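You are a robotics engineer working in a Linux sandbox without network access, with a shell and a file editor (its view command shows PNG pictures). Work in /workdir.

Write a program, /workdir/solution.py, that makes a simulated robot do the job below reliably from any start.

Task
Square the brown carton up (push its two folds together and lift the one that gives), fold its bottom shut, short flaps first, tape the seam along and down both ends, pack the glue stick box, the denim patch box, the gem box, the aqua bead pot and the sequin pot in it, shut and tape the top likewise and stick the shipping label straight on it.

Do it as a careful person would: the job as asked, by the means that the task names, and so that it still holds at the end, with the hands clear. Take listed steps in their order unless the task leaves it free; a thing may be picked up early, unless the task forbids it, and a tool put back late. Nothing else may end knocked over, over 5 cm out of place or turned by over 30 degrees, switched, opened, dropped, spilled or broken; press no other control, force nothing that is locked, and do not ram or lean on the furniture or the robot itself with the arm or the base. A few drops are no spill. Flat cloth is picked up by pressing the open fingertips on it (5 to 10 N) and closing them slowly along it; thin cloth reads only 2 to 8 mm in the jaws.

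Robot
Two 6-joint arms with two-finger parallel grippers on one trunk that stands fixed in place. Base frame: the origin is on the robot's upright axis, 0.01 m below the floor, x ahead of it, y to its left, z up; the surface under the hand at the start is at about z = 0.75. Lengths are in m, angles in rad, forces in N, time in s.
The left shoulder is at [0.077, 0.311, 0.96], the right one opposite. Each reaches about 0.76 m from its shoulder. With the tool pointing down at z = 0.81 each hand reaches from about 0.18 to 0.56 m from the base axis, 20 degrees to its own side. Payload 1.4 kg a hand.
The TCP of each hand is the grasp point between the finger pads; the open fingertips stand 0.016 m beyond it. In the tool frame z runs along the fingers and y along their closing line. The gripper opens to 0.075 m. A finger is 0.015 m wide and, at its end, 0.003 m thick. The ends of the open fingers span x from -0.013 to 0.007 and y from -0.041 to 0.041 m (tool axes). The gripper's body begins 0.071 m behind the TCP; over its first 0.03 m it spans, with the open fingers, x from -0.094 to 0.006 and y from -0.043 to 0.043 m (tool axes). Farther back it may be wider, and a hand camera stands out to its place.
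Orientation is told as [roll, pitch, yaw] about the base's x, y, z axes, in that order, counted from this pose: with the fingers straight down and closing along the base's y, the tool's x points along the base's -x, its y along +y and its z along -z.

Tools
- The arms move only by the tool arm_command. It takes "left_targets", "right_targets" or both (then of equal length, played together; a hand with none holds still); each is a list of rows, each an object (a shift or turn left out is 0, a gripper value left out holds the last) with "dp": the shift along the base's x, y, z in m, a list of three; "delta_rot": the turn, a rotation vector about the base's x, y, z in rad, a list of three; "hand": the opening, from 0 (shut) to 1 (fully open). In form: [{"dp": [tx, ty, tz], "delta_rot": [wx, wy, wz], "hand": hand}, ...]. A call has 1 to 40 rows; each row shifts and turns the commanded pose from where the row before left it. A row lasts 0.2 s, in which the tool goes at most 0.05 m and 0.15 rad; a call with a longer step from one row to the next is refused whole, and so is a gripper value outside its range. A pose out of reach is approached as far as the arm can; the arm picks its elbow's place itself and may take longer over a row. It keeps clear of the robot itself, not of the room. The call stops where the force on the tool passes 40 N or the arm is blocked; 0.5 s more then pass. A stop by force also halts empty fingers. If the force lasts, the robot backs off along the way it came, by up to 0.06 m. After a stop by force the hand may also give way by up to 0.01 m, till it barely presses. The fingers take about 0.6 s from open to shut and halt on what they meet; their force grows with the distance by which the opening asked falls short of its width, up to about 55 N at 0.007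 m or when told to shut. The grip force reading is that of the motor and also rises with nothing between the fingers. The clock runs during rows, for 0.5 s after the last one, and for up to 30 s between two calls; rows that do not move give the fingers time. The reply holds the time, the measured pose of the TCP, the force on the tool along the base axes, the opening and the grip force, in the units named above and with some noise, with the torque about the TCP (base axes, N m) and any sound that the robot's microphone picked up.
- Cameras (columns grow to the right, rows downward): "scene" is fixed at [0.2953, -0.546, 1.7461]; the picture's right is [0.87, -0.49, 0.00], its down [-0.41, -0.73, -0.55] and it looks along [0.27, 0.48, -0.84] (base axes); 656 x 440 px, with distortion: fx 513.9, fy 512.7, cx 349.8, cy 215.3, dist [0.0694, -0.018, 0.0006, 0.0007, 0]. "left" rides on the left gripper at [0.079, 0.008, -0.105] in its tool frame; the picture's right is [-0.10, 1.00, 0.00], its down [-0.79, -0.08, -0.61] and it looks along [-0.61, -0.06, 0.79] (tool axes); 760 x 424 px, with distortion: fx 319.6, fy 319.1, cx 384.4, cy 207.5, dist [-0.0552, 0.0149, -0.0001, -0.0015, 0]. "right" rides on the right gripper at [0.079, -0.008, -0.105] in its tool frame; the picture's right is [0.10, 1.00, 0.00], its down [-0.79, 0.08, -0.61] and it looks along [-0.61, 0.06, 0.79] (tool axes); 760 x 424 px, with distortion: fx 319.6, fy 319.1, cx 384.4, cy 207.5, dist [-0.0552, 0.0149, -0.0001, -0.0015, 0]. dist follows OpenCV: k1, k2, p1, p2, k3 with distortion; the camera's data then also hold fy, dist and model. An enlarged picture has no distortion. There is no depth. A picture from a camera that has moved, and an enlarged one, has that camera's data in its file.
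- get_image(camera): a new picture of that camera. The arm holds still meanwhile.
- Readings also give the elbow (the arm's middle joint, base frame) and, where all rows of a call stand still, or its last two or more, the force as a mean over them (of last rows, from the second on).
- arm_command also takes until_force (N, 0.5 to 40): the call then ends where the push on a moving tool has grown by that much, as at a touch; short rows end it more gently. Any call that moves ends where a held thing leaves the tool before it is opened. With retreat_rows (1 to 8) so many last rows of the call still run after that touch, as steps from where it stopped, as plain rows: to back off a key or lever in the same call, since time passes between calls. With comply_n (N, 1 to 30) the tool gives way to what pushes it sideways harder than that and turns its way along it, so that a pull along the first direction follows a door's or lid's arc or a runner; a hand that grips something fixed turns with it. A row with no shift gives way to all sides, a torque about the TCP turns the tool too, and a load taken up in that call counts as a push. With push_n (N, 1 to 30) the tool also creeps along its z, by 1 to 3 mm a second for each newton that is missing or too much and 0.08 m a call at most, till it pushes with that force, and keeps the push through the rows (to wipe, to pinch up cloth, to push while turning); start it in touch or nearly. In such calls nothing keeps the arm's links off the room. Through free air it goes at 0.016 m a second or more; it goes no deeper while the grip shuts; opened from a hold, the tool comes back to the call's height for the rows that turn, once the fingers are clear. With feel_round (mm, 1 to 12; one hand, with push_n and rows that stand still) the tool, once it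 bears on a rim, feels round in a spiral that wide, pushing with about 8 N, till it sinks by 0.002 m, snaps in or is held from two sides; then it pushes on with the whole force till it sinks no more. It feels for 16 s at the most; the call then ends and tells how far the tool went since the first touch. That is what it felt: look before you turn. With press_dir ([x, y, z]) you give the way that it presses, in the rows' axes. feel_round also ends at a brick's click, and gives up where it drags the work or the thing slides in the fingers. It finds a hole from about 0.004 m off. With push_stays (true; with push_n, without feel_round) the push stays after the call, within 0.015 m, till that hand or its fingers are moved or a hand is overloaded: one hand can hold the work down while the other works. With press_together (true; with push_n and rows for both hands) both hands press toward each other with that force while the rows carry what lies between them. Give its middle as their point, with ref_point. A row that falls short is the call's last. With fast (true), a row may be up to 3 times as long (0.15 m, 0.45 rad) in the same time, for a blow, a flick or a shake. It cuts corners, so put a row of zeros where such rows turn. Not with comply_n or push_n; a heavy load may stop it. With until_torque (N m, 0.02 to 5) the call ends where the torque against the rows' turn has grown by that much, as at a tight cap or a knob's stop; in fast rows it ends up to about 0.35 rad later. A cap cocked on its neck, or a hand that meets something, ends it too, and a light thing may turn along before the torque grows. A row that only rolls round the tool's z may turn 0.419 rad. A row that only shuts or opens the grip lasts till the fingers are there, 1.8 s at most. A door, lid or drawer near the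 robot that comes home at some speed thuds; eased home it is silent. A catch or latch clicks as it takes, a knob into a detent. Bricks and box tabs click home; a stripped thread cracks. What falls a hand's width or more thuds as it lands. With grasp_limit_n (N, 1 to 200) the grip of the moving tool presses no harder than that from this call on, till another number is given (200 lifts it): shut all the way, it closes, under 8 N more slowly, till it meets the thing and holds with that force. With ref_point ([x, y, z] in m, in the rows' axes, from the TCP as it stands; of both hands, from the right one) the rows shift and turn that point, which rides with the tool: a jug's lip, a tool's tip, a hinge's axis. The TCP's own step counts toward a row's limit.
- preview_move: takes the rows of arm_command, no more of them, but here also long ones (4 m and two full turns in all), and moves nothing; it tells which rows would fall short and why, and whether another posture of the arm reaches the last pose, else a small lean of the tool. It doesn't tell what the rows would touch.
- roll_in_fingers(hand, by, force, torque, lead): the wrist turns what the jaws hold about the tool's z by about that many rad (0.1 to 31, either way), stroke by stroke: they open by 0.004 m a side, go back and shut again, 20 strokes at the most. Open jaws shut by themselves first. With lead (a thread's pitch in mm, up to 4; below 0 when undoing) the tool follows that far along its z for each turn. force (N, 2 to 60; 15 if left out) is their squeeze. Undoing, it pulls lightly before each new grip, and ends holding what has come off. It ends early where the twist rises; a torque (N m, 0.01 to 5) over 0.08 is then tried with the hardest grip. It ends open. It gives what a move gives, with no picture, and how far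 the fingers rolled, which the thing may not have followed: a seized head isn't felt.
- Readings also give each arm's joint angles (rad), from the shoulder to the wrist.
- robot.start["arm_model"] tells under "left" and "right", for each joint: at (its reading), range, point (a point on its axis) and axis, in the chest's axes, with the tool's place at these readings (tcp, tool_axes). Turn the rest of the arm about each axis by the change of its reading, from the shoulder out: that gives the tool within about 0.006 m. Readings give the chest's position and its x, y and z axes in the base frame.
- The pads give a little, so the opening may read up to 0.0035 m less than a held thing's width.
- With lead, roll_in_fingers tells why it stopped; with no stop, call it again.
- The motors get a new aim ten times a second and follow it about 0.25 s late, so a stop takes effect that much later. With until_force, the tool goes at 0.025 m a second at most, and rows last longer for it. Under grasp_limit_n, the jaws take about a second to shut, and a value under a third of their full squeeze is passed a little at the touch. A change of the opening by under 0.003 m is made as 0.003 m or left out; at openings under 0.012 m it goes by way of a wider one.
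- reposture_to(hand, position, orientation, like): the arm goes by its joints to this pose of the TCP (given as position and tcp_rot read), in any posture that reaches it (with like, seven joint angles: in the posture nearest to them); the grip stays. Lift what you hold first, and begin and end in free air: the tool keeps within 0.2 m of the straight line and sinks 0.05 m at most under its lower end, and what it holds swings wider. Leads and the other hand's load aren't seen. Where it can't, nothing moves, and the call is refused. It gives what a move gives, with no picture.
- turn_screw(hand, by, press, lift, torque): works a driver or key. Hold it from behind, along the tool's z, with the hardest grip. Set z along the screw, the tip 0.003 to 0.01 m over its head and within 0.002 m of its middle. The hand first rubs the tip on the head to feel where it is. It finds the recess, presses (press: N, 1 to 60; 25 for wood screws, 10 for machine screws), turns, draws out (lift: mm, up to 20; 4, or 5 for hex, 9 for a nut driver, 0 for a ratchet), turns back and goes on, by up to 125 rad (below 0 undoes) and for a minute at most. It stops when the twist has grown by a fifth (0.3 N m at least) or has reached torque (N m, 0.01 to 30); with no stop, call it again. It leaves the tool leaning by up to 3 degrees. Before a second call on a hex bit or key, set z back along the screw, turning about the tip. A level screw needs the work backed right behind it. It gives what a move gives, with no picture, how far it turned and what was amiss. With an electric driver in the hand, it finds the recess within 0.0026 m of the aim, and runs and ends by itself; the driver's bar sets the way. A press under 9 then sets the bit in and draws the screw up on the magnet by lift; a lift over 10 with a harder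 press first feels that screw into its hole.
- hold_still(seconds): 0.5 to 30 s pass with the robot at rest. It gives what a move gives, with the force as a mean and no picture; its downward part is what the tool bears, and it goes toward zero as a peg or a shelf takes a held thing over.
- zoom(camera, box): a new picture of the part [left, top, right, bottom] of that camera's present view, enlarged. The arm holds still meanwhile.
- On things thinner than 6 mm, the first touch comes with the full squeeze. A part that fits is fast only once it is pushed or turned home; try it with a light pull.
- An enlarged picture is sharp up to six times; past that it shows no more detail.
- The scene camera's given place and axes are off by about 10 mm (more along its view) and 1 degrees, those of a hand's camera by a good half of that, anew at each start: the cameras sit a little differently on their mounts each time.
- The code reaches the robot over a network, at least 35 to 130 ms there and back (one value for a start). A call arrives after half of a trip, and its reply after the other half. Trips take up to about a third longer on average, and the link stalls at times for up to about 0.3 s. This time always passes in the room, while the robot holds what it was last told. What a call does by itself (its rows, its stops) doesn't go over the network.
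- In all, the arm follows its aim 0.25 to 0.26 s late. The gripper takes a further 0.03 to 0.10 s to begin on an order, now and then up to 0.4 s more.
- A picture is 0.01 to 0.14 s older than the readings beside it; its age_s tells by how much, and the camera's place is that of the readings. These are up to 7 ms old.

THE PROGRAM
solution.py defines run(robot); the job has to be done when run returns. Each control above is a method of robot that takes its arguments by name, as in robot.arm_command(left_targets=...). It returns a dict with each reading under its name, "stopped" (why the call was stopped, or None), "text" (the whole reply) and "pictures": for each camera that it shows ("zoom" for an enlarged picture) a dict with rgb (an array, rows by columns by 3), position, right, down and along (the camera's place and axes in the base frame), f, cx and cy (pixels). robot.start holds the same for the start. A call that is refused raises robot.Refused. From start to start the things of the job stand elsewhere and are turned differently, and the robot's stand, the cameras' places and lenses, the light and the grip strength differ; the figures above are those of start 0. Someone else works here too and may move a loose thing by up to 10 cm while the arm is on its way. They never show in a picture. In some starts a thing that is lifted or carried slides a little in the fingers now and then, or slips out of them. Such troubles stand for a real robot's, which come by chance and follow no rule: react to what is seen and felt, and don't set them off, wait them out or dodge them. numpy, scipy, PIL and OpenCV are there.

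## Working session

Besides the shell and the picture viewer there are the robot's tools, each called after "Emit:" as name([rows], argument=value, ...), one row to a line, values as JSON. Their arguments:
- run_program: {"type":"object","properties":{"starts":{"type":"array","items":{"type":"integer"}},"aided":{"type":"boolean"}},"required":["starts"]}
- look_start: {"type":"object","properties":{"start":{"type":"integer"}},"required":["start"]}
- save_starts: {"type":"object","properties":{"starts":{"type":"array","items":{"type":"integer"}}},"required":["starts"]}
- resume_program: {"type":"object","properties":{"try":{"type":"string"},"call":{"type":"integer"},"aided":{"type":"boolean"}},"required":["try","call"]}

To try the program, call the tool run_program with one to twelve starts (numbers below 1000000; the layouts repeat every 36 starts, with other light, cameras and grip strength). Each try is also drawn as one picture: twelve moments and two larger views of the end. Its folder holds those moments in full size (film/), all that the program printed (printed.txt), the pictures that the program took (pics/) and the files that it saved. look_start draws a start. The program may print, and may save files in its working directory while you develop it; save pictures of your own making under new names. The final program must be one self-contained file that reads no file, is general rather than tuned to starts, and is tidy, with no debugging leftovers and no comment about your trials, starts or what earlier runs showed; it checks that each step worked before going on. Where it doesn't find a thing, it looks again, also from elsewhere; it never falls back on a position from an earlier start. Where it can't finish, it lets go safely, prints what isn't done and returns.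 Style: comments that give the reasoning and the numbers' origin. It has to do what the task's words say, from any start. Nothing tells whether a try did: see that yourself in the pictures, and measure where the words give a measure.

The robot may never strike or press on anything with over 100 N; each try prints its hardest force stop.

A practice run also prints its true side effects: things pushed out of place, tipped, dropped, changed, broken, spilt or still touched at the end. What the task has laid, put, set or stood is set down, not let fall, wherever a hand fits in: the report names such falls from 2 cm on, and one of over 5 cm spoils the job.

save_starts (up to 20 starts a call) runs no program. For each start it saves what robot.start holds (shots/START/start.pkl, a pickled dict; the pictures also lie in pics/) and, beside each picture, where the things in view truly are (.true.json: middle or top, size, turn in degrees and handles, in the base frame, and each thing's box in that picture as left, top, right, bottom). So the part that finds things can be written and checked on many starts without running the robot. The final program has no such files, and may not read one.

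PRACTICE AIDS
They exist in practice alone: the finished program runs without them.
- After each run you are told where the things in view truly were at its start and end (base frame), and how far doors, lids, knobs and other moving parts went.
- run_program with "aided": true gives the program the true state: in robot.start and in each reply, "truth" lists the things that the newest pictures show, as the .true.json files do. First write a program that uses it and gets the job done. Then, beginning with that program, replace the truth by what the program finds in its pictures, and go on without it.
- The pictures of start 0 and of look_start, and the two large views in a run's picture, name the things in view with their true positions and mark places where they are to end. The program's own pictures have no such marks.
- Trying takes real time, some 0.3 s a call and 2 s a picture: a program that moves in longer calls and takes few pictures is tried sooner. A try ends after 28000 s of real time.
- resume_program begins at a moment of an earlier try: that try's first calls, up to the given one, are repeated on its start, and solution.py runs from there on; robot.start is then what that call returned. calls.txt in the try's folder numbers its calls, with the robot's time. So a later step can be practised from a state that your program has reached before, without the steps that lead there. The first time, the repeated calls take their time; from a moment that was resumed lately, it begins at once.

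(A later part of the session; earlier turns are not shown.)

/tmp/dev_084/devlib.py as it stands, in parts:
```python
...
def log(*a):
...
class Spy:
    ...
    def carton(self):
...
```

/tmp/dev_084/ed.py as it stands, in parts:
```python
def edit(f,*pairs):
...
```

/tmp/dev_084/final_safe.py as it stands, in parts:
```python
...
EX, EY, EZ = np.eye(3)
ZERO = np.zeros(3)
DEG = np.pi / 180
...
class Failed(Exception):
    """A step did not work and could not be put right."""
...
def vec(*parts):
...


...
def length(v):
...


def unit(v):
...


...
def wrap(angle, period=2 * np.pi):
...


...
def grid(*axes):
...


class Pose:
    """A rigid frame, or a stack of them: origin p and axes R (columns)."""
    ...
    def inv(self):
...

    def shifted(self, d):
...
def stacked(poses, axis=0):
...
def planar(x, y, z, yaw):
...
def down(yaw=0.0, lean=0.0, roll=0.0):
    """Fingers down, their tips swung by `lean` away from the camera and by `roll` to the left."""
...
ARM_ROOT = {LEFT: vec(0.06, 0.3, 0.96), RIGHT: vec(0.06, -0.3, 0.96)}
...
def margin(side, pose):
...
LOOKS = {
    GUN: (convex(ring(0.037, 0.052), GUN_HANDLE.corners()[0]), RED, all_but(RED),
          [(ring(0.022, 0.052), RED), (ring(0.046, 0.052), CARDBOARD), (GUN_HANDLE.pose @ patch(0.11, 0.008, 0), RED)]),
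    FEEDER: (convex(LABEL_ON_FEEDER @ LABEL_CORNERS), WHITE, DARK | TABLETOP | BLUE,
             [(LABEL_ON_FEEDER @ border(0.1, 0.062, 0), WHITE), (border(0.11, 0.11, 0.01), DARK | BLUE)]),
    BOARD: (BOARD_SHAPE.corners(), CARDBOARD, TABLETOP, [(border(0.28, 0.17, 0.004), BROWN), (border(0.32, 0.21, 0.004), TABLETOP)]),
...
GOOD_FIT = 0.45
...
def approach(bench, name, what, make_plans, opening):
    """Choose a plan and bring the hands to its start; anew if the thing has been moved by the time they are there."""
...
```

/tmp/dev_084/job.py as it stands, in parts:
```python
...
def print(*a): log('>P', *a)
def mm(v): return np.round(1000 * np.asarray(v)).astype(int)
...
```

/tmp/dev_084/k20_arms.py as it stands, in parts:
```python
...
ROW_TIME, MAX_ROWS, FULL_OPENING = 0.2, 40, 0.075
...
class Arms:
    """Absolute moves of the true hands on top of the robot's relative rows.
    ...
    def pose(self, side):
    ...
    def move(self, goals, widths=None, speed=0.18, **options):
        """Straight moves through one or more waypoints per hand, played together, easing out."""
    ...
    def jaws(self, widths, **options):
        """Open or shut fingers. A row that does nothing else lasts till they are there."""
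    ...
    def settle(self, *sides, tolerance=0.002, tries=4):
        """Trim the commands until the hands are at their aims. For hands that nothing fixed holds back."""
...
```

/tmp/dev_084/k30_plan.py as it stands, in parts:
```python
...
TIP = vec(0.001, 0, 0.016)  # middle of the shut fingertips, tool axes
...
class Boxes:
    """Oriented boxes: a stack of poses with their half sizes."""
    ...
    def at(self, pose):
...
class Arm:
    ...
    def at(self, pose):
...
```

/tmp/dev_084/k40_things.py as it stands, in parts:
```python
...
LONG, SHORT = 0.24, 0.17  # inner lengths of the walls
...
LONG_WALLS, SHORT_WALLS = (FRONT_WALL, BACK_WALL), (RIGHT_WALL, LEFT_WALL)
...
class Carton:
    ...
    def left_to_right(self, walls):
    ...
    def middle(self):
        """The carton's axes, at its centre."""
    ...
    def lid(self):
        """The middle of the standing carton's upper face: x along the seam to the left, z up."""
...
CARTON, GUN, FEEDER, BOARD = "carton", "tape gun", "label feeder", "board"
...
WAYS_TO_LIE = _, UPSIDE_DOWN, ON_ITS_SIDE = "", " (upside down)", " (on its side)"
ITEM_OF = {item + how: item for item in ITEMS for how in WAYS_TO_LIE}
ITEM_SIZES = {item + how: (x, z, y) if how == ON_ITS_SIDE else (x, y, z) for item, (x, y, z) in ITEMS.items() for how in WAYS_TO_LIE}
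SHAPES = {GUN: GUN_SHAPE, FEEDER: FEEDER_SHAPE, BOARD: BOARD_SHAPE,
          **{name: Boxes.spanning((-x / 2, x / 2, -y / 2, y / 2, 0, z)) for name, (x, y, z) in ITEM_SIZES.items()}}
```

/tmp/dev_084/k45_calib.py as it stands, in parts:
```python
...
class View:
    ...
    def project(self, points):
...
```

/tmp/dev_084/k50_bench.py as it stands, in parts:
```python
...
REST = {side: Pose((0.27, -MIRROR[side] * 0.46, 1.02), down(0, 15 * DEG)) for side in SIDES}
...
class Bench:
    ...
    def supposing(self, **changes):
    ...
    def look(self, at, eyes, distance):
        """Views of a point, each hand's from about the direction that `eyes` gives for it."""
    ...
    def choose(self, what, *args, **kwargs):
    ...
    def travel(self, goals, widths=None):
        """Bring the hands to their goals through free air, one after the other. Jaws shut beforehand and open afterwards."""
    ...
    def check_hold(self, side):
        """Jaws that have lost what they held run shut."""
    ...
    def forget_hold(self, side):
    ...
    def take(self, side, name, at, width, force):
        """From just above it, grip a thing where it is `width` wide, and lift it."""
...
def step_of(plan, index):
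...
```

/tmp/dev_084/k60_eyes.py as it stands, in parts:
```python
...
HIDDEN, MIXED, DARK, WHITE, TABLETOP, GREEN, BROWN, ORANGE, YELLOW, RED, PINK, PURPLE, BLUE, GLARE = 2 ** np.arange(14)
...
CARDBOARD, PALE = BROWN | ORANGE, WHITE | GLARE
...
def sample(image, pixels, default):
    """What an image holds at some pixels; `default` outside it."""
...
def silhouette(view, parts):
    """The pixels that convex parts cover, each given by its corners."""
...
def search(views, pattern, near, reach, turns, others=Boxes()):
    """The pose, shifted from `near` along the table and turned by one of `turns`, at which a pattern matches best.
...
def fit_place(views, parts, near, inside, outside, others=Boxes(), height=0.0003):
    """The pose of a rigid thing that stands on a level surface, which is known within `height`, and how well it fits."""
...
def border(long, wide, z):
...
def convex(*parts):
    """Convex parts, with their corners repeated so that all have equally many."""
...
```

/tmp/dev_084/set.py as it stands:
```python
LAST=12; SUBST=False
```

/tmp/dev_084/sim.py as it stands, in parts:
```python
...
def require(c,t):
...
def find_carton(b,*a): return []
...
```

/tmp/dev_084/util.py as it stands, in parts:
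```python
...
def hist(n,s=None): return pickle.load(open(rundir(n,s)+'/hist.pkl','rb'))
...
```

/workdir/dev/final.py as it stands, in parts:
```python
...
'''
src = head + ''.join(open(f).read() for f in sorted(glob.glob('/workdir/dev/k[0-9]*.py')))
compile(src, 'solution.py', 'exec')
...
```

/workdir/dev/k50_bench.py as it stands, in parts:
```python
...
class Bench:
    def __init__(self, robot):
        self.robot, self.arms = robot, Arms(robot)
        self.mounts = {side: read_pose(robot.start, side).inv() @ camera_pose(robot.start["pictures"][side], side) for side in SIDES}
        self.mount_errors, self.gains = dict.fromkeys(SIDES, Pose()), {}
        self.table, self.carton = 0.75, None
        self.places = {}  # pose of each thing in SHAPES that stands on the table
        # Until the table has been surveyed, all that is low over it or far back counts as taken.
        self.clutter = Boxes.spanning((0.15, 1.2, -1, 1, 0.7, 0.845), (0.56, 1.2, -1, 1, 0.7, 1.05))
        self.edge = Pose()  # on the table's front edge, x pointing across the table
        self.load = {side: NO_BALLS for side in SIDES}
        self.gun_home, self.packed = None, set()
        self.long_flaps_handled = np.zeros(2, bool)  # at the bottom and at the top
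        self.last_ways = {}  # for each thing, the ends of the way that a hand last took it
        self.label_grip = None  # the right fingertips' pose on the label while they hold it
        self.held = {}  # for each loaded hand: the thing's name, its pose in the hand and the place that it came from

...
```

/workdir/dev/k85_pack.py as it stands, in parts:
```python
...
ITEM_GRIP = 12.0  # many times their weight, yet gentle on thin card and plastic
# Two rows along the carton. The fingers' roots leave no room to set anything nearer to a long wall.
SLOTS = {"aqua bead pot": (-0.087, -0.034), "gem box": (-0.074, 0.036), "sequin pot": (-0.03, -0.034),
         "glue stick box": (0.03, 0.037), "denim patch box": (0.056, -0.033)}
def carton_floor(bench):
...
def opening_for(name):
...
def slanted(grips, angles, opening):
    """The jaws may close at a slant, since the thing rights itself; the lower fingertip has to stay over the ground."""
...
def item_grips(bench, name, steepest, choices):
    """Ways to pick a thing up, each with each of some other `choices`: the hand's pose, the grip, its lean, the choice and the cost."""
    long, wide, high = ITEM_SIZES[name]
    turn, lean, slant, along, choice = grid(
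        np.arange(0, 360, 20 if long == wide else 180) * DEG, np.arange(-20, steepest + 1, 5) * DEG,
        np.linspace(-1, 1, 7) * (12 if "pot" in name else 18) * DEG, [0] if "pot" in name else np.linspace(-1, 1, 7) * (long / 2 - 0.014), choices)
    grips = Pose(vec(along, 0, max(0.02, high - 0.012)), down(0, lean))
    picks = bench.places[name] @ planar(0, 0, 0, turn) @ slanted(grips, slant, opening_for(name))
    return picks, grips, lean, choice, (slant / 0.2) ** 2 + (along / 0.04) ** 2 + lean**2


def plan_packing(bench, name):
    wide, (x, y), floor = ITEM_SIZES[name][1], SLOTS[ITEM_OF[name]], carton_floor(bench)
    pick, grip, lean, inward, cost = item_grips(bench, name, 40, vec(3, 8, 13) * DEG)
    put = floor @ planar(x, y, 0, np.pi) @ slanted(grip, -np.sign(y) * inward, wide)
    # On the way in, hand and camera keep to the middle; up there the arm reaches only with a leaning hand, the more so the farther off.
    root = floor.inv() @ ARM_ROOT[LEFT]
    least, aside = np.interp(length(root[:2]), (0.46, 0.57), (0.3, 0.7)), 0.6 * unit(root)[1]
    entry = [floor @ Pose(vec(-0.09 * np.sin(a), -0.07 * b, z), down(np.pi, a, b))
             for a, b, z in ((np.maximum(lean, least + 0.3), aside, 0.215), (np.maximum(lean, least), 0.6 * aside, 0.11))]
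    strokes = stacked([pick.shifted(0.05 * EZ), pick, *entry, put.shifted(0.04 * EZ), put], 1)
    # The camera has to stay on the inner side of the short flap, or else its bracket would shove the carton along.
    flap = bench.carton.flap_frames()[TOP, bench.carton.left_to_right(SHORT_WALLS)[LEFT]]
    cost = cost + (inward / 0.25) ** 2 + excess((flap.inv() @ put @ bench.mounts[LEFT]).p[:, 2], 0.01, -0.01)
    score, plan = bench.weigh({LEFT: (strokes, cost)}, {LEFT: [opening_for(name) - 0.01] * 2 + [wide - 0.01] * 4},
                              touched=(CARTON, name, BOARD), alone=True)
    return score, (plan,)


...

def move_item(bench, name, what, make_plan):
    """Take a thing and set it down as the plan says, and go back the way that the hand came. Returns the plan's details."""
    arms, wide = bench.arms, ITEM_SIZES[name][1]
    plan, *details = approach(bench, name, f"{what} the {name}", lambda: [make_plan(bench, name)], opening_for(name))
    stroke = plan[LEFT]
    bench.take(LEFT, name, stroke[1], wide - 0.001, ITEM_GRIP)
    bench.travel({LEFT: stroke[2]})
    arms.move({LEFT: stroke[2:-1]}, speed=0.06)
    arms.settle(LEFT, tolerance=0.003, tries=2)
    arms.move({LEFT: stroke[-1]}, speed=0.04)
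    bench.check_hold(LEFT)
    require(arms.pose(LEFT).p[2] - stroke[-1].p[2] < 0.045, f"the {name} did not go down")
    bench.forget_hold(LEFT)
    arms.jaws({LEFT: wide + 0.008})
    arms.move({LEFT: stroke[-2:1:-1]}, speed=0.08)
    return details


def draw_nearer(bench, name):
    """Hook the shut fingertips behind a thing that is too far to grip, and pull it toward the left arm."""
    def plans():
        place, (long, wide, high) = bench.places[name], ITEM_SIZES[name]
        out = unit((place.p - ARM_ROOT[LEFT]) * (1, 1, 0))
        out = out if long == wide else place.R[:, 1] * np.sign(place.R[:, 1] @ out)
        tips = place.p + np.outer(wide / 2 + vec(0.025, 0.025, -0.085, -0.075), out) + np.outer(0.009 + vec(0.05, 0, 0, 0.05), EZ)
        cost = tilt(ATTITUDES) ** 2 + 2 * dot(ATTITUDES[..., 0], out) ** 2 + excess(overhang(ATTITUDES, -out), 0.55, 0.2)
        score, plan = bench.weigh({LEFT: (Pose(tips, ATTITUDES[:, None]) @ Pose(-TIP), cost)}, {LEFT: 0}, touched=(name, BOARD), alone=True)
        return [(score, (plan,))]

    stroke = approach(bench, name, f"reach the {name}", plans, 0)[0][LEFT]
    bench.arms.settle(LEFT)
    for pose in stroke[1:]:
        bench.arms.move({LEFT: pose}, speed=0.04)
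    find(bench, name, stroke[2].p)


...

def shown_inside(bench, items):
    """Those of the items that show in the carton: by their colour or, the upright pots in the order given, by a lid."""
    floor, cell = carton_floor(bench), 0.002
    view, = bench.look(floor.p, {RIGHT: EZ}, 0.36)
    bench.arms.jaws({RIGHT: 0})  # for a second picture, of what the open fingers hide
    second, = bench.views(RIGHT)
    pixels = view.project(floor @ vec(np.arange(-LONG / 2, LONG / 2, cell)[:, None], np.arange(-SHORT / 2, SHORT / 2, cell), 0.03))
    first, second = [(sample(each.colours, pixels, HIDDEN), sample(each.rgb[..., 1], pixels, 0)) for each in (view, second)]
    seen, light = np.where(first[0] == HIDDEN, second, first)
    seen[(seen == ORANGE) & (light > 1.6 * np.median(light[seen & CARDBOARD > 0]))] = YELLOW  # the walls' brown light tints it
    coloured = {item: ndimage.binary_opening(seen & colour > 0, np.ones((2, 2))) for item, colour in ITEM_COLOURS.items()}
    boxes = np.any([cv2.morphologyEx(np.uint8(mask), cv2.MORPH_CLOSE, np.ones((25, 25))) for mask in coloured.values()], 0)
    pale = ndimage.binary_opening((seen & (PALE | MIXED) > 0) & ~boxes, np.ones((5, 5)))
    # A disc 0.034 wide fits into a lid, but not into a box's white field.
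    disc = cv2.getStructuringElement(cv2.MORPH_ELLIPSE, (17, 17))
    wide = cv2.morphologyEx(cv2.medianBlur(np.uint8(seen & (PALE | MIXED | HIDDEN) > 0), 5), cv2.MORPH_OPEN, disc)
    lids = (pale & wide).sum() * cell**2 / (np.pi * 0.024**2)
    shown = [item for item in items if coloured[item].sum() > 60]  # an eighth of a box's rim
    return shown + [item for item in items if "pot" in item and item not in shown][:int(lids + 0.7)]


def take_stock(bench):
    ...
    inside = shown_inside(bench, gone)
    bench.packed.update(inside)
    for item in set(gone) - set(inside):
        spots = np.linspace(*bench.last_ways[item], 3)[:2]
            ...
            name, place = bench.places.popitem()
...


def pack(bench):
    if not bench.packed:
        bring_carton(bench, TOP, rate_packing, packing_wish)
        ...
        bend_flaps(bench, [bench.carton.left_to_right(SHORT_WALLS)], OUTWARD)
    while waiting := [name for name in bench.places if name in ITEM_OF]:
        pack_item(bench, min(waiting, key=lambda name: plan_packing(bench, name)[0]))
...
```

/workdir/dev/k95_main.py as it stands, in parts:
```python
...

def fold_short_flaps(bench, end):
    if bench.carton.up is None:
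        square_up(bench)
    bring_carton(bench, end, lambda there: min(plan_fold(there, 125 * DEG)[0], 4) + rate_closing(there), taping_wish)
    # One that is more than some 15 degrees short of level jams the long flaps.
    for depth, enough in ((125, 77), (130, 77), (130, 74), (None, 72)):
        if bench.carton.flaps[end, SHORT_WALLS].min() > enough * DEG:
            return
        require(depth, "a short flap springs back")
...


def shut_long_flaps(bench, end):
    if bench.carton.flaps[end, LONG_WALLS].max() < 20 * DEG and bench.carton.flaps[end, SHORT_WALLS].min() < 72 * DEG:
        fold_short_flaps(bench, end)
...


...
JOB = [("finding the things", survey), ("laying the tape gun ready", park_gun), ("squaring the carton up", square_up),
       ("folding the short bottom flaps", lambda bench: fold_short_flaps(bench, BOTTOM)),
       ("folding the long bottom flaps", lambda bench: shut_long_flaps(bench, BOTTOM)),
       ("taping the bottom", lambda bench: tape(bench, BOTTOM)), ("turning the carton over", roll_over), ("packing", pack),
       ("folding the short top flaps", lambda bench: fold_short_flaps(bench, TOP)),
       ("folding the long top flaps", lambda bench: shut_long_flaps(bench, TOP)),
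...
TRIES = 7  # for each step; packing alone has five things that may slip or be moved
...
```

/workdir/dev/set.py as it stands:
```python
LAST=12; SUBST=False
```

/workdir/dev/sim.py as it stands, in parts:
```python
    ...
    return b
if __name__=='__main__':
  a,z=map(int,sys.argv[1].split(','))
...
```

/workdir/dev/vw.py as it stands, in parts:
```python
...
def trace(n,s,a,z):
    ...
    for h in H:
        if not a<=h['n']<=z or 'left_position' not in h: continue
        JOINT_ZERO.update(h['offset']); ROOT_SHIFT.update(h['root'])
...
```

View /workdir/dev/m.png

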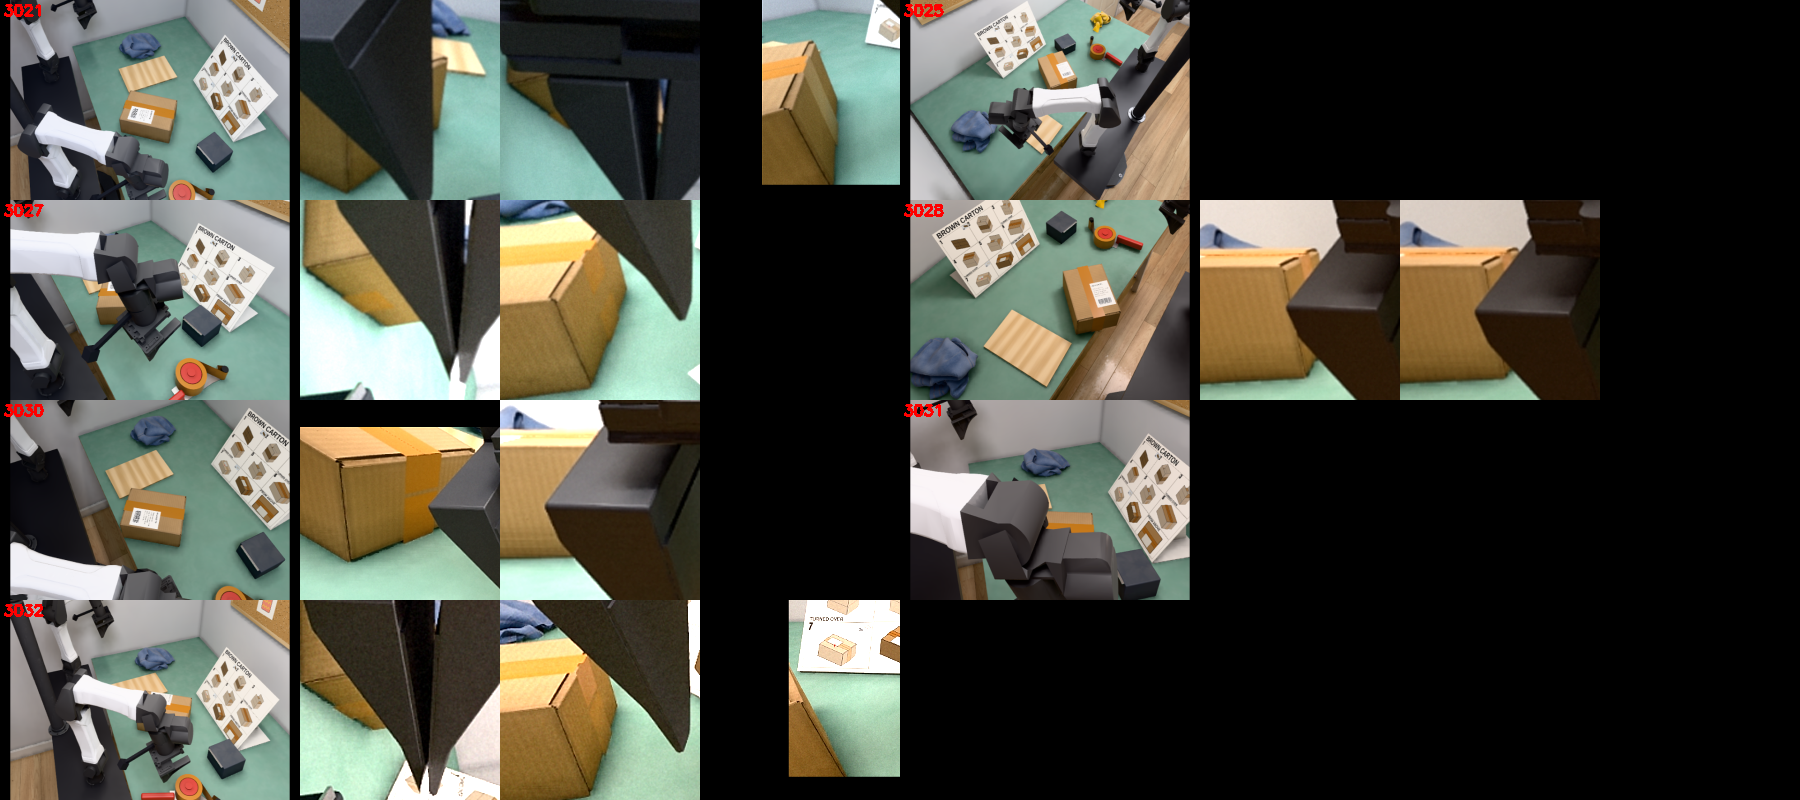

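```bash
cd /workdir && diff -rq /tmp/dev_084 dev 2>/dev/null | grep -v "^Only" | head; cat dev/ed.py; sed -n 1,40p dev/dry.py | cut -c1-200; grep -a -h "^[>-] pack the" runs/083_start30*/log.txt | awk '{print $4,$NF}' | sort | awk '{a[$1]=a[$1]" "$2} END{for(k in a) print k,a[k]}'; grep -a "STEP [78]" runs/083_start30*/log.txt | cut -c10-60 | paste - -; grep -n "def excess" -A4 dev/k*.py; grep -a -l "springs back" runs/0[6-8]*/log.txt runs/0[6-8]*/printed.txt
```

```text
Files /tmp/dev_084/m.png and dev/m.png differ
def edit(f,*pairs):
    import glob
    f,=glob.glob('/workdir/dev/'+f+'*.py') if not f.endswith('.py') else ['/workdir/dev/'+f]
    s=open(f).read()
    for a,b in pairs:
        if isinstance(a,tuple):
            i=s.index(a[0]); j=s.index(a[1],i+1) if a[1] else len(s); s=s[:i]+b+s[j:]
        else:
            assert s.count(a)==1,(f,a,s.count(a)); s=s.replace(a,b)
    open(f,'w').write(s)
# offline dry run of solution.py with an ideal robot (reach check only)
import sys,os,pickle,json,glob,tempfile
import numpy as np
from scipy.spatial.transform import Rotation
start=int(sys.argv[1])%36
src=open('/workdir/solution.py').read()
os.chdir(tempfile.mkdtemp())
G={'DRY':True}
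exec(compile(src,'solution.py','exec'),G)
st=pickle.load(open(f'/workdir/shots/{start}/start.pkl','rb'))
truth={}
for f in glob.glob(f'/workdir/shots/{start}/pics/*.true.json'):
    d=json.load(open(f))
    for t in (d if isinstance(d,list) else d.get('things',d)): truth[t['name']]=t
class Fake:
    class Refused(Exception): pass
    def __init__(s):
        s.start=dict(st); s.start['truth']=list(truth.values()); s.r=dict(s.start); s.r['text']=''; s.r['stopped']=None
        s.P={k:G['read_pose'](st,k) for k in G['SIDES']}; s.worst=(9,)
        if G.get('RESUME'):
            h=pickle.loads(G['RESUME']); s.P={k:G['Pose'](*v) for k,v in h['sent'].items()}
            s.start={'pictures':st['pictures'],**h['reply'],'truth':list(h['truth'].values())}; s.r={**s.start,'text':'','stopped':None}
        s.n=0
    def arm_command(s,**k):
        s.n+=1
        for side in G['SIDES']:
            for row in k.get(side+'_targets',[]):
                P=s.P[side]; s.P[side]=G['Pose'](P.p+row.get('dp',[0,0,0.]),G['rot'](row.get('delta_rot',[0,0,0.]))@P.R)
                if 'hand' in row: s.r[side+'_gripper_width']=row['hand']*.075
                m=G['margin'](side,s.P[side])
                if m<s.worst[0]: s.worst=(round(m,3),s.n,side,np.round(s.P[side].p,3))
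            s.r[side+'_position']=list(s.P[side].p); s.r[side+'_tcp_rot']=list(Rotation.from_matrix(s.P[side].R@G['TOOL_DOWN']).as_euler('xyz'))
        return dict(s.r)
    def reposture_to(s,**k): return dict(s.r)
    def preview_move(s,**k): return {"text":""}
    def hold_still(s,**k): s.n+=1; return dict(s.r)
    def get_image(s,camera): s.n+=1; return {'text':'','pictures':st['pictures']}
    def zoom(s,camera,box): s.n+=1; return {'text':'','pictures':{'zoom':st['pictures'][camera]}}
G['Arms'].pose=lambda self,side: self.aim[side] if side in self.aim else G['read_pose'](self.reply,side)
F=Fake(); G['run'](F); print(''.join(l for l in open('log.txt') if l.startswith('>')),end=''); print('dry calls',F.n,'worst margin',F.worst)
aqua  1.0 1.0 1.0 1.1 1.1 1.1 1.1 1.1 1.1 1.1 1.1 1.1 1.1 1.4 1.4 1.4 1.4
denim  0.7 0.7 0.7 0.7 0.7 0.8 0.9 1.3 1.3 1.3 1.6 1.8 2.2 2.3
sequin  0.2 0.2 0.2 0.3 0.3 0.3 0.3 0.4 0.4 0.4 0.4 0.4 0.4 1.6 1.6 1.6 1.8
glue  0.3 0.3 0.5 0.5 0.5 1.2 1.2 1.3 1.4 1.4 1.6 1.7 1.7 1.7 1.9 3.4 4.4
gem  0.5 0.5 0.5 0.5 0.5 0.5 0.5 0.6 0.6 0.7 0.7 0.8 0.8 0.8
start3005/log.txt:> STEP 7 #470 t=982	start3005/log.txt:> STEP 8 #642 t=1294
start3011/log.txt:> STEP 7 #551 t=1169	start3011/log.txt:> STEP 8 #767 t=1559
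start3012/log.txt:> STEP 7 #427 t=911	start3012/log.txt:> STEP 8 #644 t=1312
start3013/log.txt:> STEP 7 #501 t=1073	start3013/log.txt:> STEP 8 #677 t=1393
start3014/log.txt:> STEP 7 #437 t=955	start3014/log.txt:> STEP 8 #630 t=1298
start3015/log.txt:> STEP 7 #419 t=914	start3015/log.txt:> STEP 8 #592 t=1236
start3016/log.txt:> STEP 7 #486 t=994	start3016/log.txt:> STEP 8 #655 t=1308
start3017/log.txt:> STEP 7 #552 t=1149	start3017/log.txt:> STEP 8 #753 t=1516
start3018/log.txt:> STEP 7 #503 t=1099	start3018/log.txt:> STEP 8 #690 t=1457
start3019/log.txt:> STEP 7 #447 t=961	start3019/log.txt:> STEP 8 #648 t=1306
start3020/log.txt:> STEP 7 #471 t=992	start3020/log.txt:> STEP 8 #679 t=1376
dev/k10_base.py:75:def excess(value, limit, scale):
dev/k10_base.py-76-    """A cost that is 0 up to the limit and reaches 1 a `scale` beyond it (below it, if that is negative)."""
dev/k10_base.py-77-    return np.maximum((value - limit) / scale, 0) ** 3
dev/k10_base.py-78-
dev/k10_base.py-79-
runs/067_start0/log.txt
runs/067_start23/log.txt
runs/067_start4/log.txt
runs/078_start1012/log.txt
runs/084_start3024/printed.txt
```

```bash
cd /workdir && cat > dev/feas.py <<'E'
import glob,pickle,sys,numpy as np
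from multiprocessing import Pool
src=''.join(open(f).read() for f in sorted(glob.glob('/workdir/dev/k[0-9]*.py')))
src=src.replace('np.linspace(-1, 1, 7) * (12 if "pot" in name else 18) * DEG','np.linspace(-1, 1, 9) * SL * DEG'); SL=float(sys.argv[1])
exec(src)
def unplain(o):
    if isinstance(o, tuple) and len(o) == 3 and isinstance(o[0], str) and o[0] == 'OBJ':
        x = object.__new__(globals()[o[1]]); vars(x).update(unplain(o[2])); return x
    if isinstance(o, dict): return {k: unplain(v) for k, v in o.items()}
    if isinstance(o, (list, tuple)): return type(o)(unplain(v) for v in o)
    return o
def load(run,n):
    S=pickle.load(open(f'/workdir/runs/{run}/states.pkl','rb')); n=max(k for k in S if k<=n)
    H=[h for h in pickle.load(open(f'/workdir/runs/{run}/hist.pkl','rb')) if h['n']<=n and 'left_position' in h][-1]
    class R: start=H
    b=object.__new__(Bench); vars(b).update(unplain(S[n])); b.robot=R; b.arms=Arms(R); return b
b=load('083_start3013',676); b.places={k:v for k,v in b.places.items() if k not in ITEM_OF}
def f(a):
    name,x,y,yaw=a
    return plan_packing(b.supposing(places={**b.places,name:carton_floor(b)@planar(x,y,0,yaw*DEG)}),name)[0]
if __name__=='__main__':
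  with Pool(4) as P:
    for name,yaw,xs,ys in (('sequin pot',0,(-.095,-.05,0,.05,.095),(-.061,-.045,0,.045,.061)),('sequin pot (on its side)',0,(-.095,0,.095),(-.061,-.045,0,.045,.061)),('gem box',0,(-.08,0,.08),(-.061,-.045,0,.045,.061)),('gem box',30,(-.07,0,.07),(-.045,-.02,0,.02,.045)),('gem box',60,(-.07,0,.07),(-.04,-.02,0,.02,.04)),('gem box',90,(0,),(-.04,-.02,0,.02,.04))):
        print(name,yaw); print(np.round(np.reshape(P.map(f,[(name,x,y,yaw) for x in xs for y in ys]),(len(xs),-1)),1))
E
nproc; time OMP_NUM_THREADS=1 python3 dev/feas.py 32
```

```text
2
sequin pot 0
[[8.4 6.8 8.3 6.  8.5]
 [3.5 2.2 1.8 2.1 3.5]
 [2.5 2.3 0.5 1.8 2.5]
 [2.5 2.1 6.7 1.8 2.5]
 [5.3 3.1 1.4 3.3 5.1]]
sequin pot (on its side) 0
[[7.9 9.  8.9 7.2 7.9]
 [6.2 3.4 0.8 3.  6.1]
 [5.9 3.4 3.5 4.  6.3]]
gem box 0
[[ 7.2  3.   0.6  3.   6. ]
 [ 8.9  7.2  6.3  7.4 10.7]
 [ 7.6  4.9  3.8  4.9  7.6]]
gem box 30
[[ 4.2  1.9  4.7 10.9  9.4]
 [ 9.   7.7  7.2 11.5  9.4]
 [ 6.9  6.2  7.5  7.1  7.6]]
gem box 60
[[ 7.7 10.7  4.2  3.7  8.4]
 [ 7.7 10.7  4.1  3.7  7.7]
 [11.2  6.9  4.7  6.   7.7]]
gem box 90
[[7.  3.7 2.6 6.  7. ]]
real	0m4.563s
user	0m7.242s
sys	0m0.241s
```

```bash
cd /workdir && python3 - <<'E'
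exec(open('/workdir/dev/ed.py').read())
edit('k85',
(("def plan_packing(bench, name):", "    # The camera has to stay on the inner side"),
'''def way_in(floor, lean):
    """Two poses that keep hand and camera to the carton's middle. Up there the arm reaches only with a leaning hand, the more so the farther off."""
    root = floor.inv() @ ARM_ROOT[LEFT]
    least, aside = np.interp(length(root[:2]), (0.46, 0.57), (0.3, 0.7)), 0.6 * unit(root)[1]
    return [floor @ Pose(vec(-0.09 * np.sin(a), -0.07 * b, z), down(np.pi, a, b))
            for a, b, z in ((np.maximum(lean, least + 0.3), aside, 0.215), (np.maximum(lean, least), 0.6 * aside, 0.11))]


def plan_packing(bench, name):
    wide, (x, y), floor = ITEM_SIZES[name][1], SLOTS[ITEM_OF[name]], carton_floor(bench)
    pick, grip, lean, inward, cost = item_grips(bench, name, 40, vec(3, 8, 13) * DEG)
    put = floor @ planar(x, y, 0, np.pi) @ slanted(grip, -np.sign(y) * inward, wide)
    strokes = stacked([pick.shifted(0.05 * EZ), pick, *way_in(floor, lean), put.shifted(0.04 * EZ), put], 1)
'''),
(("def move_item(", "def draw_nearer("),
'''def lower_item(bench, name, way):
    """Set the held thing down at the end of a way, and go back along that."""
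    arms = bench.arms
    arms.move({LEFT: way[:-1]}, speed=0.06)
    arms.settle(LEFT, tolerance=0.003, tries=2)
    arms.move({LEFT: way[-1]}, speed=0.04)
    bench.check_hold(LEFT)
    require(arms.pose(LEFT).p[2] - way[-1].p[2] < 0.045, f"the {name} did not go down")
    bench.forget_hold(LEFT)
    arms.jaws({LEFT: ITEM_SIZES[name][1] + 0.008})
    arms.move({LEFT: way[-2::-1]}, speed=0.08)


def move_item(bench, name, what, make_plan):
    """Take a thing and set it down as the plan says. Returns the plan's details."""
    plan, *details = approach(bench, name, f"{what} the {name}", lambda: [make_plan(bench, name)], opening_for(name))
    bench.take(LEFT, name, plan[LEFT][1], ITEM_SIZES[name][1] - 0.001, ITEM_GRIP)
    bench.travel(step_of(plan, 2))
    lower_item(bench, name, plan[LEFT][2:])
    return details


'''),
(("def shown_inside(", "    seen, light = np.where"),
'''def look_inside(bench):
    """Two views from straight above, the second of what the open fingers hide in the first."""
    views = bench.look(carton_floor(bench).p, {RIGHT: EZ}, 0.36)
    bench.arms.jaws({RIGHT: 0})
    views += bench.views(RIGHT)
    for view in views:
        floor, light = silhouette(view, carton_floor(bench) @ convex(border(LONG, SHORT, 0.03))), view.rgb[..., 1]
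        # The walls' brown light turns yellow orange.
        view.colours[floor & (view.colours == ORANGE) & (light > 1.6 * np.median(light[floor & (view.colours & CARDBOARD > 0)]))] = YELLOW
    return views


def shown_inside(bench, items):
    """Those of the items that show in the carton: by their colour or, the upright pots in the order given, by a lid."""
    views, cell = look_inside(bench), 0.002
    cells = carton_floor(bench) @ vec(np.arange(-LONG / 2, LONG / 2, cell)[:, None], np.arange(-SHORT / 2, SHORT / 2, cell), 0.03)
    first, second = [sample(view.colours, view.project(cells), HIDDEN) for view in views]
'''),
(("    seen, light = np.where", "    coloured = {item"), '''    seen = np.where(first == HIDDEN, second, first)
'''),
("    bench.packed.update(inside)\n", "    bench.fallen_in.update(set(inside) - bench.packed)\n    bench.packed.update(inside)\n"),
("def pack(bench):\n", '''def locate_inside(bench, item):
    """The name for how an item lies in the carton, and its place. Its size in the picture tells whether it rests on others."""
    views, floor, fits = look_inside(bench), carton_floor(bench), {}
    # From above the two pots look alike.
    others = sum((SHAPES[pot].at(floor @ planar(*SLOTS[pot], 0, 0)) for pot in bench.packed - {item} if "pot" in pot), Boxes())
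    for how in WAYS_TO_LIE:
        parts, inside, outside, pattern = LOOKS[item + how]
        place = search(views, pattern, floor, LONG, np.arange(0, 180, 10) * DEG, others)
        fits[item + how] = fit_place(views, parts, place, inside, outside, others, 0.015)
    name, (place, quality) = max(fits.items(), key=lambda fit: fit[1][1])
    require(quality > GOOD_FIT, f"the {item} fell into the carton, and how it lies can't be made out")
    return name, place.shifted(max(floor.p[2] - place.p[2], 0) * EZ)


def draw_from_walls(bench, name):
    """Set the shut fingertips on a thing in the carton and draw it to where the open jaws fit round it."""
    arms, floor = bench.arms, carton_floor(bench)
    top = floor.inv() @ bench.places[name] @ (ITEM_SIZES[name][2] * EZ)
    goal = np.clip(top, (-0.06, -0.02, 0), (0.05, 0.02, 1))
    lean, aside = grid(np.arange(-20, 41, 10) * DEG, np.arange(-30, 31, 10) * DEG)
    dragging = [floor @ Pose(tip, down(np.pi, lean, aside)) @ Pose(-TIP) for tip in (top + 0.03 * EZ, top, goal, goal + 0.03 * EZ)]
    options = {LEFT: (stacked(way_in(floor, lean) + dragging, 1), lean**2 + aside**2)}
    stroke = bench.choose(f"reach the {name}", options, {LEFT: 0}, touched=(CARTON, name), alone=True)[LEFT]
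    bench.travel({RIGHT: REST[RIGHT], LEFT: stroke[0]}, {LEFT: 0})
    arms.move({LEFT: stroke[1:3]}, speed=0.06)
    arms.settle(LEFT)
    arms.move({LEFT: stroke[3]}, speed=0.04, push={LEFT: -3 * EZ})
    arms.move({LEFT: stroke[4]}, speed=0.03)
    arms.move({LEFT: stroke[[5, 1, 0]]}, speed=0.06, push={LEFT: ZERO})


def reseat(bench, item):
    """Take up an item that has fallen into the carton, and set it down in its place."""
    for tries_left in (2, 1, 0):
        name, place = locate_inside(bench, item)
        seen = bench.supposing(places={**bench.places, name: place})
        score, (plan,) = plan_packing(seen, name)
        if score < 4 and abs((carton_floor(bench).inv() @ place.p)[1]) < 0.042:
            break
        require(tries_left, f"the {item} fell into the carton where the jaws don't fit round it")
        draw_from_walls(seen, name)
        find_carton(bench)
    bench.travel({RIGHT: REST[RIGHT], **step_of(plan, 2)}, {LEFT: opening_for(name)})
    bench.arms.move(step_of(plan, [3, 0]), speed=0.06)
    seen.take(LEFT, name, plan[LEFT][1], ITEM_SIZES[name][1] - 0.001, ITEM_GRIP)
    lower_item(bench, name, plan[LEFT][3:])
    bench.arms.move(step_of(plan, 2), speed=0.08)
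    find_carton(bench)


def pack(bench):
'''),
("    while waiting := [name", "    while bench.fallen_in:\n        reseat(bench, bench.fallen_in.pop())\n    while waiting := [name"),
)
edit('k50',("        self.gun_home, self.packed = None, set()\n","        self.gun_home = None\n        self.packed, self.fallen_in = set(), set()  # the items in the carton, and those of them that still have to be set down properly\n"))
E
sed -n 1,159p dev/k20_arms.py | grep -n "def move" -A52; sed -n 1,58p dev/k60_eyes.py
```

```text
124:    def move(self, goals, widths=None, speed=0.18, **options):
125-        """Straight moves through one or more waypoints per hand, played together, easing out."""
126-        goals = {side: [g] if isinstance(g, Pose) and not g.shape else list(g) for side, g in goals.items()}
127-        count = max(map(len, goals.values()))
128-        points = {side: stacked([self.aim[side]] + g + g[-1:] * (count - len(g))) for side, g in goals.items()}
129-        step = (speed * ROW_TIME, min(0.13, 6 * speed * ROW_TIME))
130-        rows = np.max([(p[:-1].gap(p[1:]) / step).max(-1) for p in points.values()], 0)
131-        marks = np.r_[0, np.cumsum(rows + 1e-6)]
132-        tail = min(0.7, 0.5 * marks[-1])
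133-        cruise = marks[-1] - tail
134-        times = np.r_[np.linspace(0, cruise, int(cruise) + 2)[1:], cruise + 0.7 * tail, marks[-1]]
135-        share, leg = np.modf(np.minimum(np.interp(times, marks, np.arange(count + 1)), count - 1e-9))
136-        leg = leg.astype(int)
137-        return self.play({side: p[leg].toward(p[leg + 1], share) for side, p in points.items()}, widths, **options)
138-
139-    def press(self, push, rows=3):
140-        """Change the pushes without going anywhere."""
141-        return self.play({side: [self.aim[side]] * rows for side in push}, push=push)
142-
143-    def jaws(self, widths, **options):
144-        """Open or shut fingers. A row that does nothing else lasts till they are there."""
145-        self.width.update(widths)
146-        self._send({side: [{"hand": hand_value(width)}] for side, width in widths.items()}, options)
147-
148-    def settle(self, *sides, tolerance=0.002, tries=4):
149-        """Trim the commands until the hands are at their aims. For hands that nothing fixed holds back."""
150-        for _ in range(tries):
151-            off = [side for side in sides if length(self.pose(side).p - self.aim[side].p) > tolerance]
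152-            if not off:
153-                return
154-            for side in off:
155-                error = arm_posture(side, self.aim[side])[0] - self.joints(side)
156-                # A joint that is led the right way and still short needs more lead.
157-                self.trim[side] = np.clip(self.trim[side] + error * np.where(self.going[side] * error > 0, 0.8, 0.3), -MAX_TRIM, MAX_TRIM)
158-                self.going[side] = np.clip(self.going[side] + error / 0.008, -1, 1)
159-            self.play({side: [self.aim[side]] * 2 for side in off})


# ----------------------------------------------------------------------------
# Finding things: colours tell where a thing roughly is, its outline where exactly
# ----------------------------------------------------------------------------
TABLE_RGB = vec(125, 160, 142)  # every camera is balanced so that the table top looks like this
HIDDEN, MIXED, DARK, WHITE, TABLETOP, GREEN, BROWN, ORANGE, YELLOW, RED, PINK, PURPLE, BLUE, GLARE = 2 ** np.arange(14)
# Ranges of hue (degrees), saturation and value.
COLOURS = {DARK: (0, 360, 0, 0.42, 0, 0.45), WHITE: (0, 360, 0, 0.14, 0.55, 9), TABLETOP: (115, 185, 0.12, 0.4, 0.22, 9),
           GREEN: (95, 180, 0.45, 1, 0.12, 9), BROWN: (17, 48, 0.18, 0.68, 0.15, 9), ORANGE: (19, 48, 0.68, 1, 0.15, 9),
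           YELLOW: (42, 64, 0.45, 1, 0.3, 9), RED: (349, 376, 0.35, 1, 0.15, 9), PINK: (314, 349, 0.25, 1, 0.2, 9),
           PURPLE: (258, 314, 0.35, 1, 0.12, 9), BLUE: (195, 250, 0.42, 1, 0.12, 9)}
CARDBOARD, PALE = BROWN | ORANGE, WHITE | GLARE
PLAN_CELL = 0.005


def all_but(colours):
    return ~(colours | MIXED | HIDDEN | GLARE)


def sample(image, pixels, default):
    """What an image holds at some pixels; `default` outside it."""
    column, row = np.moveaxis(np.rint(np.clip(pixels, -1, image.shape[1::-1])).astype(int), -1, 0)
    return np.pad(image, [(0, 1)] * 2 + [(0, 0)] * (image.ndim - 2), constant_values=default)[row, column]


def colours_at(image, pixels, wanted):
    """GLARE may be anything light, so it counts as hidden unless it is among the colours `wanted`."""
    seen = sample(image, pixels, HIDDEN)
    return np.where(seen & GLARE & ~wanted, HIDDEN, seen)


def white_balance(views, table):
    """Gains for a camera. The table top is the commonest colour among the less red half of what lies on it."""
    spots = vec(*grid(np.arange(0.33, 0.7, 0.025), np.arange(-0.6, 0.6, 0.025)), table)
    rgb = np.vstack([sample(view.rgb, view.project(spots), 0) for view in views])
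    rgb = rgb[rgb.min(1) > 60]
    tint = np.log(rgb[:, ::2] / rgb[:, 1:2])
    alike = length(tint[tint[:, 0] < np.median(tint[:, 0])][::10, None] - tint) < 0.04
    level = np.median(rgb[alike[alike.sum(1).argmax()]], 0)
    return np.where(level > 250, TABLE_RGB[0] / level[0], TABLE_RGB / level)  # red is the last to be cut off


def is_dazzled(gain):
    """Whether a camera's pictures are so bright that blue fades and even parts of the table come out white."""
    return gain[1] < 0.7


def silhouette(view, parts):
    """The pixels that convex parts cover, each given by its corners."""
    mask = np.zeros(view.rgb.shape[:2], np.uint8)
    for corners in parts:
        ahead = (corners - view.pose.p) @ view.pose.R[:, 2] - 0.02
        i, j = grid(np.flatnonzero(ahead > 0), np.flatnonzero(ahead <= 0))
        cut = corners[i] + (corners[j] - corners[i]) * (ahead[i] / (ahead[i] - ahead[j]))[:, None]
        if ahead.max() > 0:
            cv2.fillConvexPoly(mask, cv2.convexHull(np.int32(8 * view.project(np.vstack([corners[ahead > 0], cut])))), 1, shift=3)
    return mask > 0
```

```bash
cd /workdir && python3 - <<'E'
exec(open('/workdir/dev/ed.py').read())
edit('k95',
("def fold_short_flaps(bench, end):\n", '''# A short flap that is more than some 15 degrees short of level jams the long flaps, but the right one is held down for them.
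LEAST_FOLD = 72, 60


def are_folded(carton, end, degrees):
    """Whether the left and the right short flap are beyond an angle, or one for each."""
    return (carton.flaps[end, list(carton.left_to_right(SHORT_WALLS).values())] / DEG > degrees).all()


def fold_short_flaps(bench, end):
'''),
('''    # One that is more than some 15 degrees short of level jams the long flaps.
    for depth, enough in ((125, 77), (130, 77), (130, 74), (None, 72)):
        if bench.carton.flaps[end, SHORT_WALLS].min() > enough * DEG:
''','''    for depth, enough in ((125, 77), (130, 77), (130, 74), (None, LEAST_FOLD)):
        if are_folded(bench.carton, end, enough):
'''),
("and bench.carton.flaps[end, SHORT_WALLS].min() < 72 * DEG:", "and not are_folded(bench.carton, end, LEAST_FOLD):"))
E
cat > dev/drop.py <<'E'

# ---- practice fixture: let each item go once over the carton, to exercise the recovery ----
_lower, _inside, DROPPED, RNG = lower_item, locate_inside, set(), np.random.default_rng()
def lower_item(b, name, way):
    if len(way) == 4 and ITEM_OF[name] not in DROPPED:
        DROPPED.add(ITEM_OF[name])
        for _ in range(30):
            to = way[0].shifted(carton_floor(b).R @ vec(RNG.uniform(-0.01, 0.12), RNG.uniform(-0.03, 0.03), 0.005))
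            if margin(LEFT, to) > 0.03 and abs((carton_floor(b).inv() @ to.p)[1]) < 0.05: b.arms.move({LEFT: to}, speed=0.08); break
        b.arms.jaws({LEFT: FULL_OPENING}); b.forget_hold(LEFT)
        raise Failed("let go " + name)
    _lower(b, name, way)
    if len(way) == 3: log('> RESEATED', name)
def locate_inside(b, item):
    n0, st, err = len(VIEWLOG), b.robot.state_fn(), None
    try: name, place = _inside(b, item)
    except Failed as e: err = e
    EVENTS.append(dict(kind='inside', name=item, n=b.robot.n, views=(n0, len(VIEWLOG)), step=b.step, state=st))
    F, t = carton_floor(b), b.robot.truth[item]
    s = f"true {mm(F.inv() @ (t['centre'] + b.off))} yaw {wrap(t['yaw'] * DEG - F.yaw, np.pi) / DEG:.0f} tilt {t['tilt']}"
    if err: log(f'> #{b.robot.n} INSIDE', item, s, 'FAILED'); raise err
    log(f'> #{b.robot.n} INSIDE', name, s, 'seen', mm(F.inv() @ place @ (ITEM_SIZES[name][2] / 2 * EZ)), f"{wrap(place.yaw - F.yaw, np.pi) / DEG:.0f}", 'score', round(float(plan_packing(b.supposing(places={**b.places, name: place}), name)[0]), 1))
    return name, place
_pack = pack
def pack(b):
    if not hasattr(b, 'fallen_in'): b.fallen_in = set()
    _pack(b)
JOB[7] = ("packing", pack); TRIES = 14
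E
echo "LAST=7; SUBST=False" > dev/set.py; python3 dev/build.py job.py,set.py,drop.py 3015 83 419 && python3 dev/names.py
```

```text
resume 083_start3015 419
```

Emit:
resume_program(try="083_start3015", call=419, aided=true)

```text
start 3015: the program ran to its end; ended at 1191 s after 177 calls; force stops 0; side effects: none; picture: runs/085_start3015/film.png
truly, at the start (base frame, m): brown carton middle [0.391, -0.045, 0.746], turned -91.0 degrees; glue stick box middle [0.276, 0.196, 0.765], turned 92.0 degrees; brown carton inside top [0.346, -0.044, 0.833], turned -91.0 degrees; denim patch box middle [0.356, 0.199, 0.764], turned 92.0 degrees; gem box middle [0.438, 0.201, 0.766], turned 92.0 degrees; aqua bead pot middle [0.517, 0.159, 0.772], turned 92.0 degrees; sequin pot middle [0.514, 0.249, 0.772], turned 92.0 degrees; shipping label middle [0.586, -0.395, 0.82], turned -91.0 degrees; order board middle [0.396, 0.2, 0.749], turned 92.0 degrees; brown carton back bottom flap middle [0.292, -0.212, 0.756], turned to 0.0 degrees (shut 90.0, open 0.0); brown carton back wall middle [0.386, -0.215, 0.756], turned to 178.0 degrees (shut 90.0, open 0.0); brown carton front bottom flap middle [0.297, -0.043, 0.746], turned to 0.0 degrees (shut 90.0, open 0.0); brown carton right bottom flap middle [0.295, -0.248, 0.749], turned to -0.0 degrees (shut 90.0, open 0.0); brown carton left bottom flap middle [0.302, -0.008, 0.753], turned to 0.0 degrees (shut 90.0, open 0.0); brown carton right wall middle [0.385, -0.25, 0.749], turned to 2.0 degrees (shut 90.0, open 0.0); brown carton left wall middle [0.391, -0.01, 0.753], turned to 2.0 degrees (shut 90.0, open 0.0)
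truly, at the end (base frame, m): brown carton middle [0.462, -0.098, 0.92], turned -65.0 degrees; glue stick box middle [0.276, 0.196, 0.765], turned 92.0 degrees; denim patch box middle [0.356, 0.199, 0.764], turned 92.0 degrees; gem box middle [0.438, 0.201, 0.766], turned 92.0 degrees; aqua bead pot middle [0.517, 0.159, 0.772], turned 92.0 degrees; sequin pot middle [0.514, 0.249, 0.772], turned 92.0 degrees; shipping label middle [0.586, -0.395, 0.82], turned -91.0 degrees; red tape gun middle [0.362, -0.597, 0.774], turned -140.0 degrees; brown carton right top flap middle [0.433, -0.248, 0.833], turned to -0.0 degrees (shut 90.0, open 0.0); brown carton front top flap middle [0.377, -0.137, 0.92], turned to 0.2 degrees (shut 90.0, open 0.0); denim shorts middle [0.573, 0.449, 0.778], its own corners (two of the hem, then the upper outer ends) [[0.561, 0.404, 0.746], [0.691, 0.41, 0.746], [0.692, 0.514, 0.75], [0.545, 0.543, 0.747]], the middle of its top edge [0.649, 0.468, 0.746], 18% lying open; brown carton right wall middle [0.514, -0.21, 0.833], turned to 88.6 degrees (shut 90.0, open 0.0); order board middle [0.396, 0.2, 0.749], turned 92.0 degrees; label feeder middle [0.612, -0.396, 0.782], turned -91.0 degrees; brown carton back top flap middle [0.379, -0.141, 0.747], turned to 1.1 degrees (shut 90.0, open 0.0); brown carton right bottom flap middle [0.538, -0.151, 0.832], turned to 90.3 degrees (shut 90.0, open 0.0)
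truly, parts that move: brown carton back bottom flap turns from 90 (shut) to 0 (open) degrees: 0 at the start, -8.1 to 90.3 on the way, 90 at the end; brown carton back wall turns from 90 (shut) to 0 (open) degrees: 178 at the start, 46.8 to 178 on the way, 91.4 at the end; brown carton front bottom flap turns from 90 (shut) to 0 (open) degrees: 0 at the start, -2.8 to 90.4 on the way, 90.3 at the end; brown carton right bottom flap turns from 90 (shut) to 0 (open) degrees: -0 at the start, -0 to 144.5 on the way, 90.3 at the end; brown carton left bottom flap turns from 90 (shut) to 0 (open) degrees: 0 at the start, 0 to 156.6 on the way, 93.9 at the end; brown carton right wall turns from 90 (shut) to 0 (open) degrees: 2 at the start, 2 to 133.2 on the way, 88.6 at the end; brown carton left wall turns from 90 (shut) to 0 (open) degrees: 2 at the start, 2 to 133.2 on the way, 88.6 at the end; brown carton back top flap turns from 90 (shut) to 0 (open) degrees: 0 at the start, -0.4 to 1.4 on the way, 1.1 at the end
```

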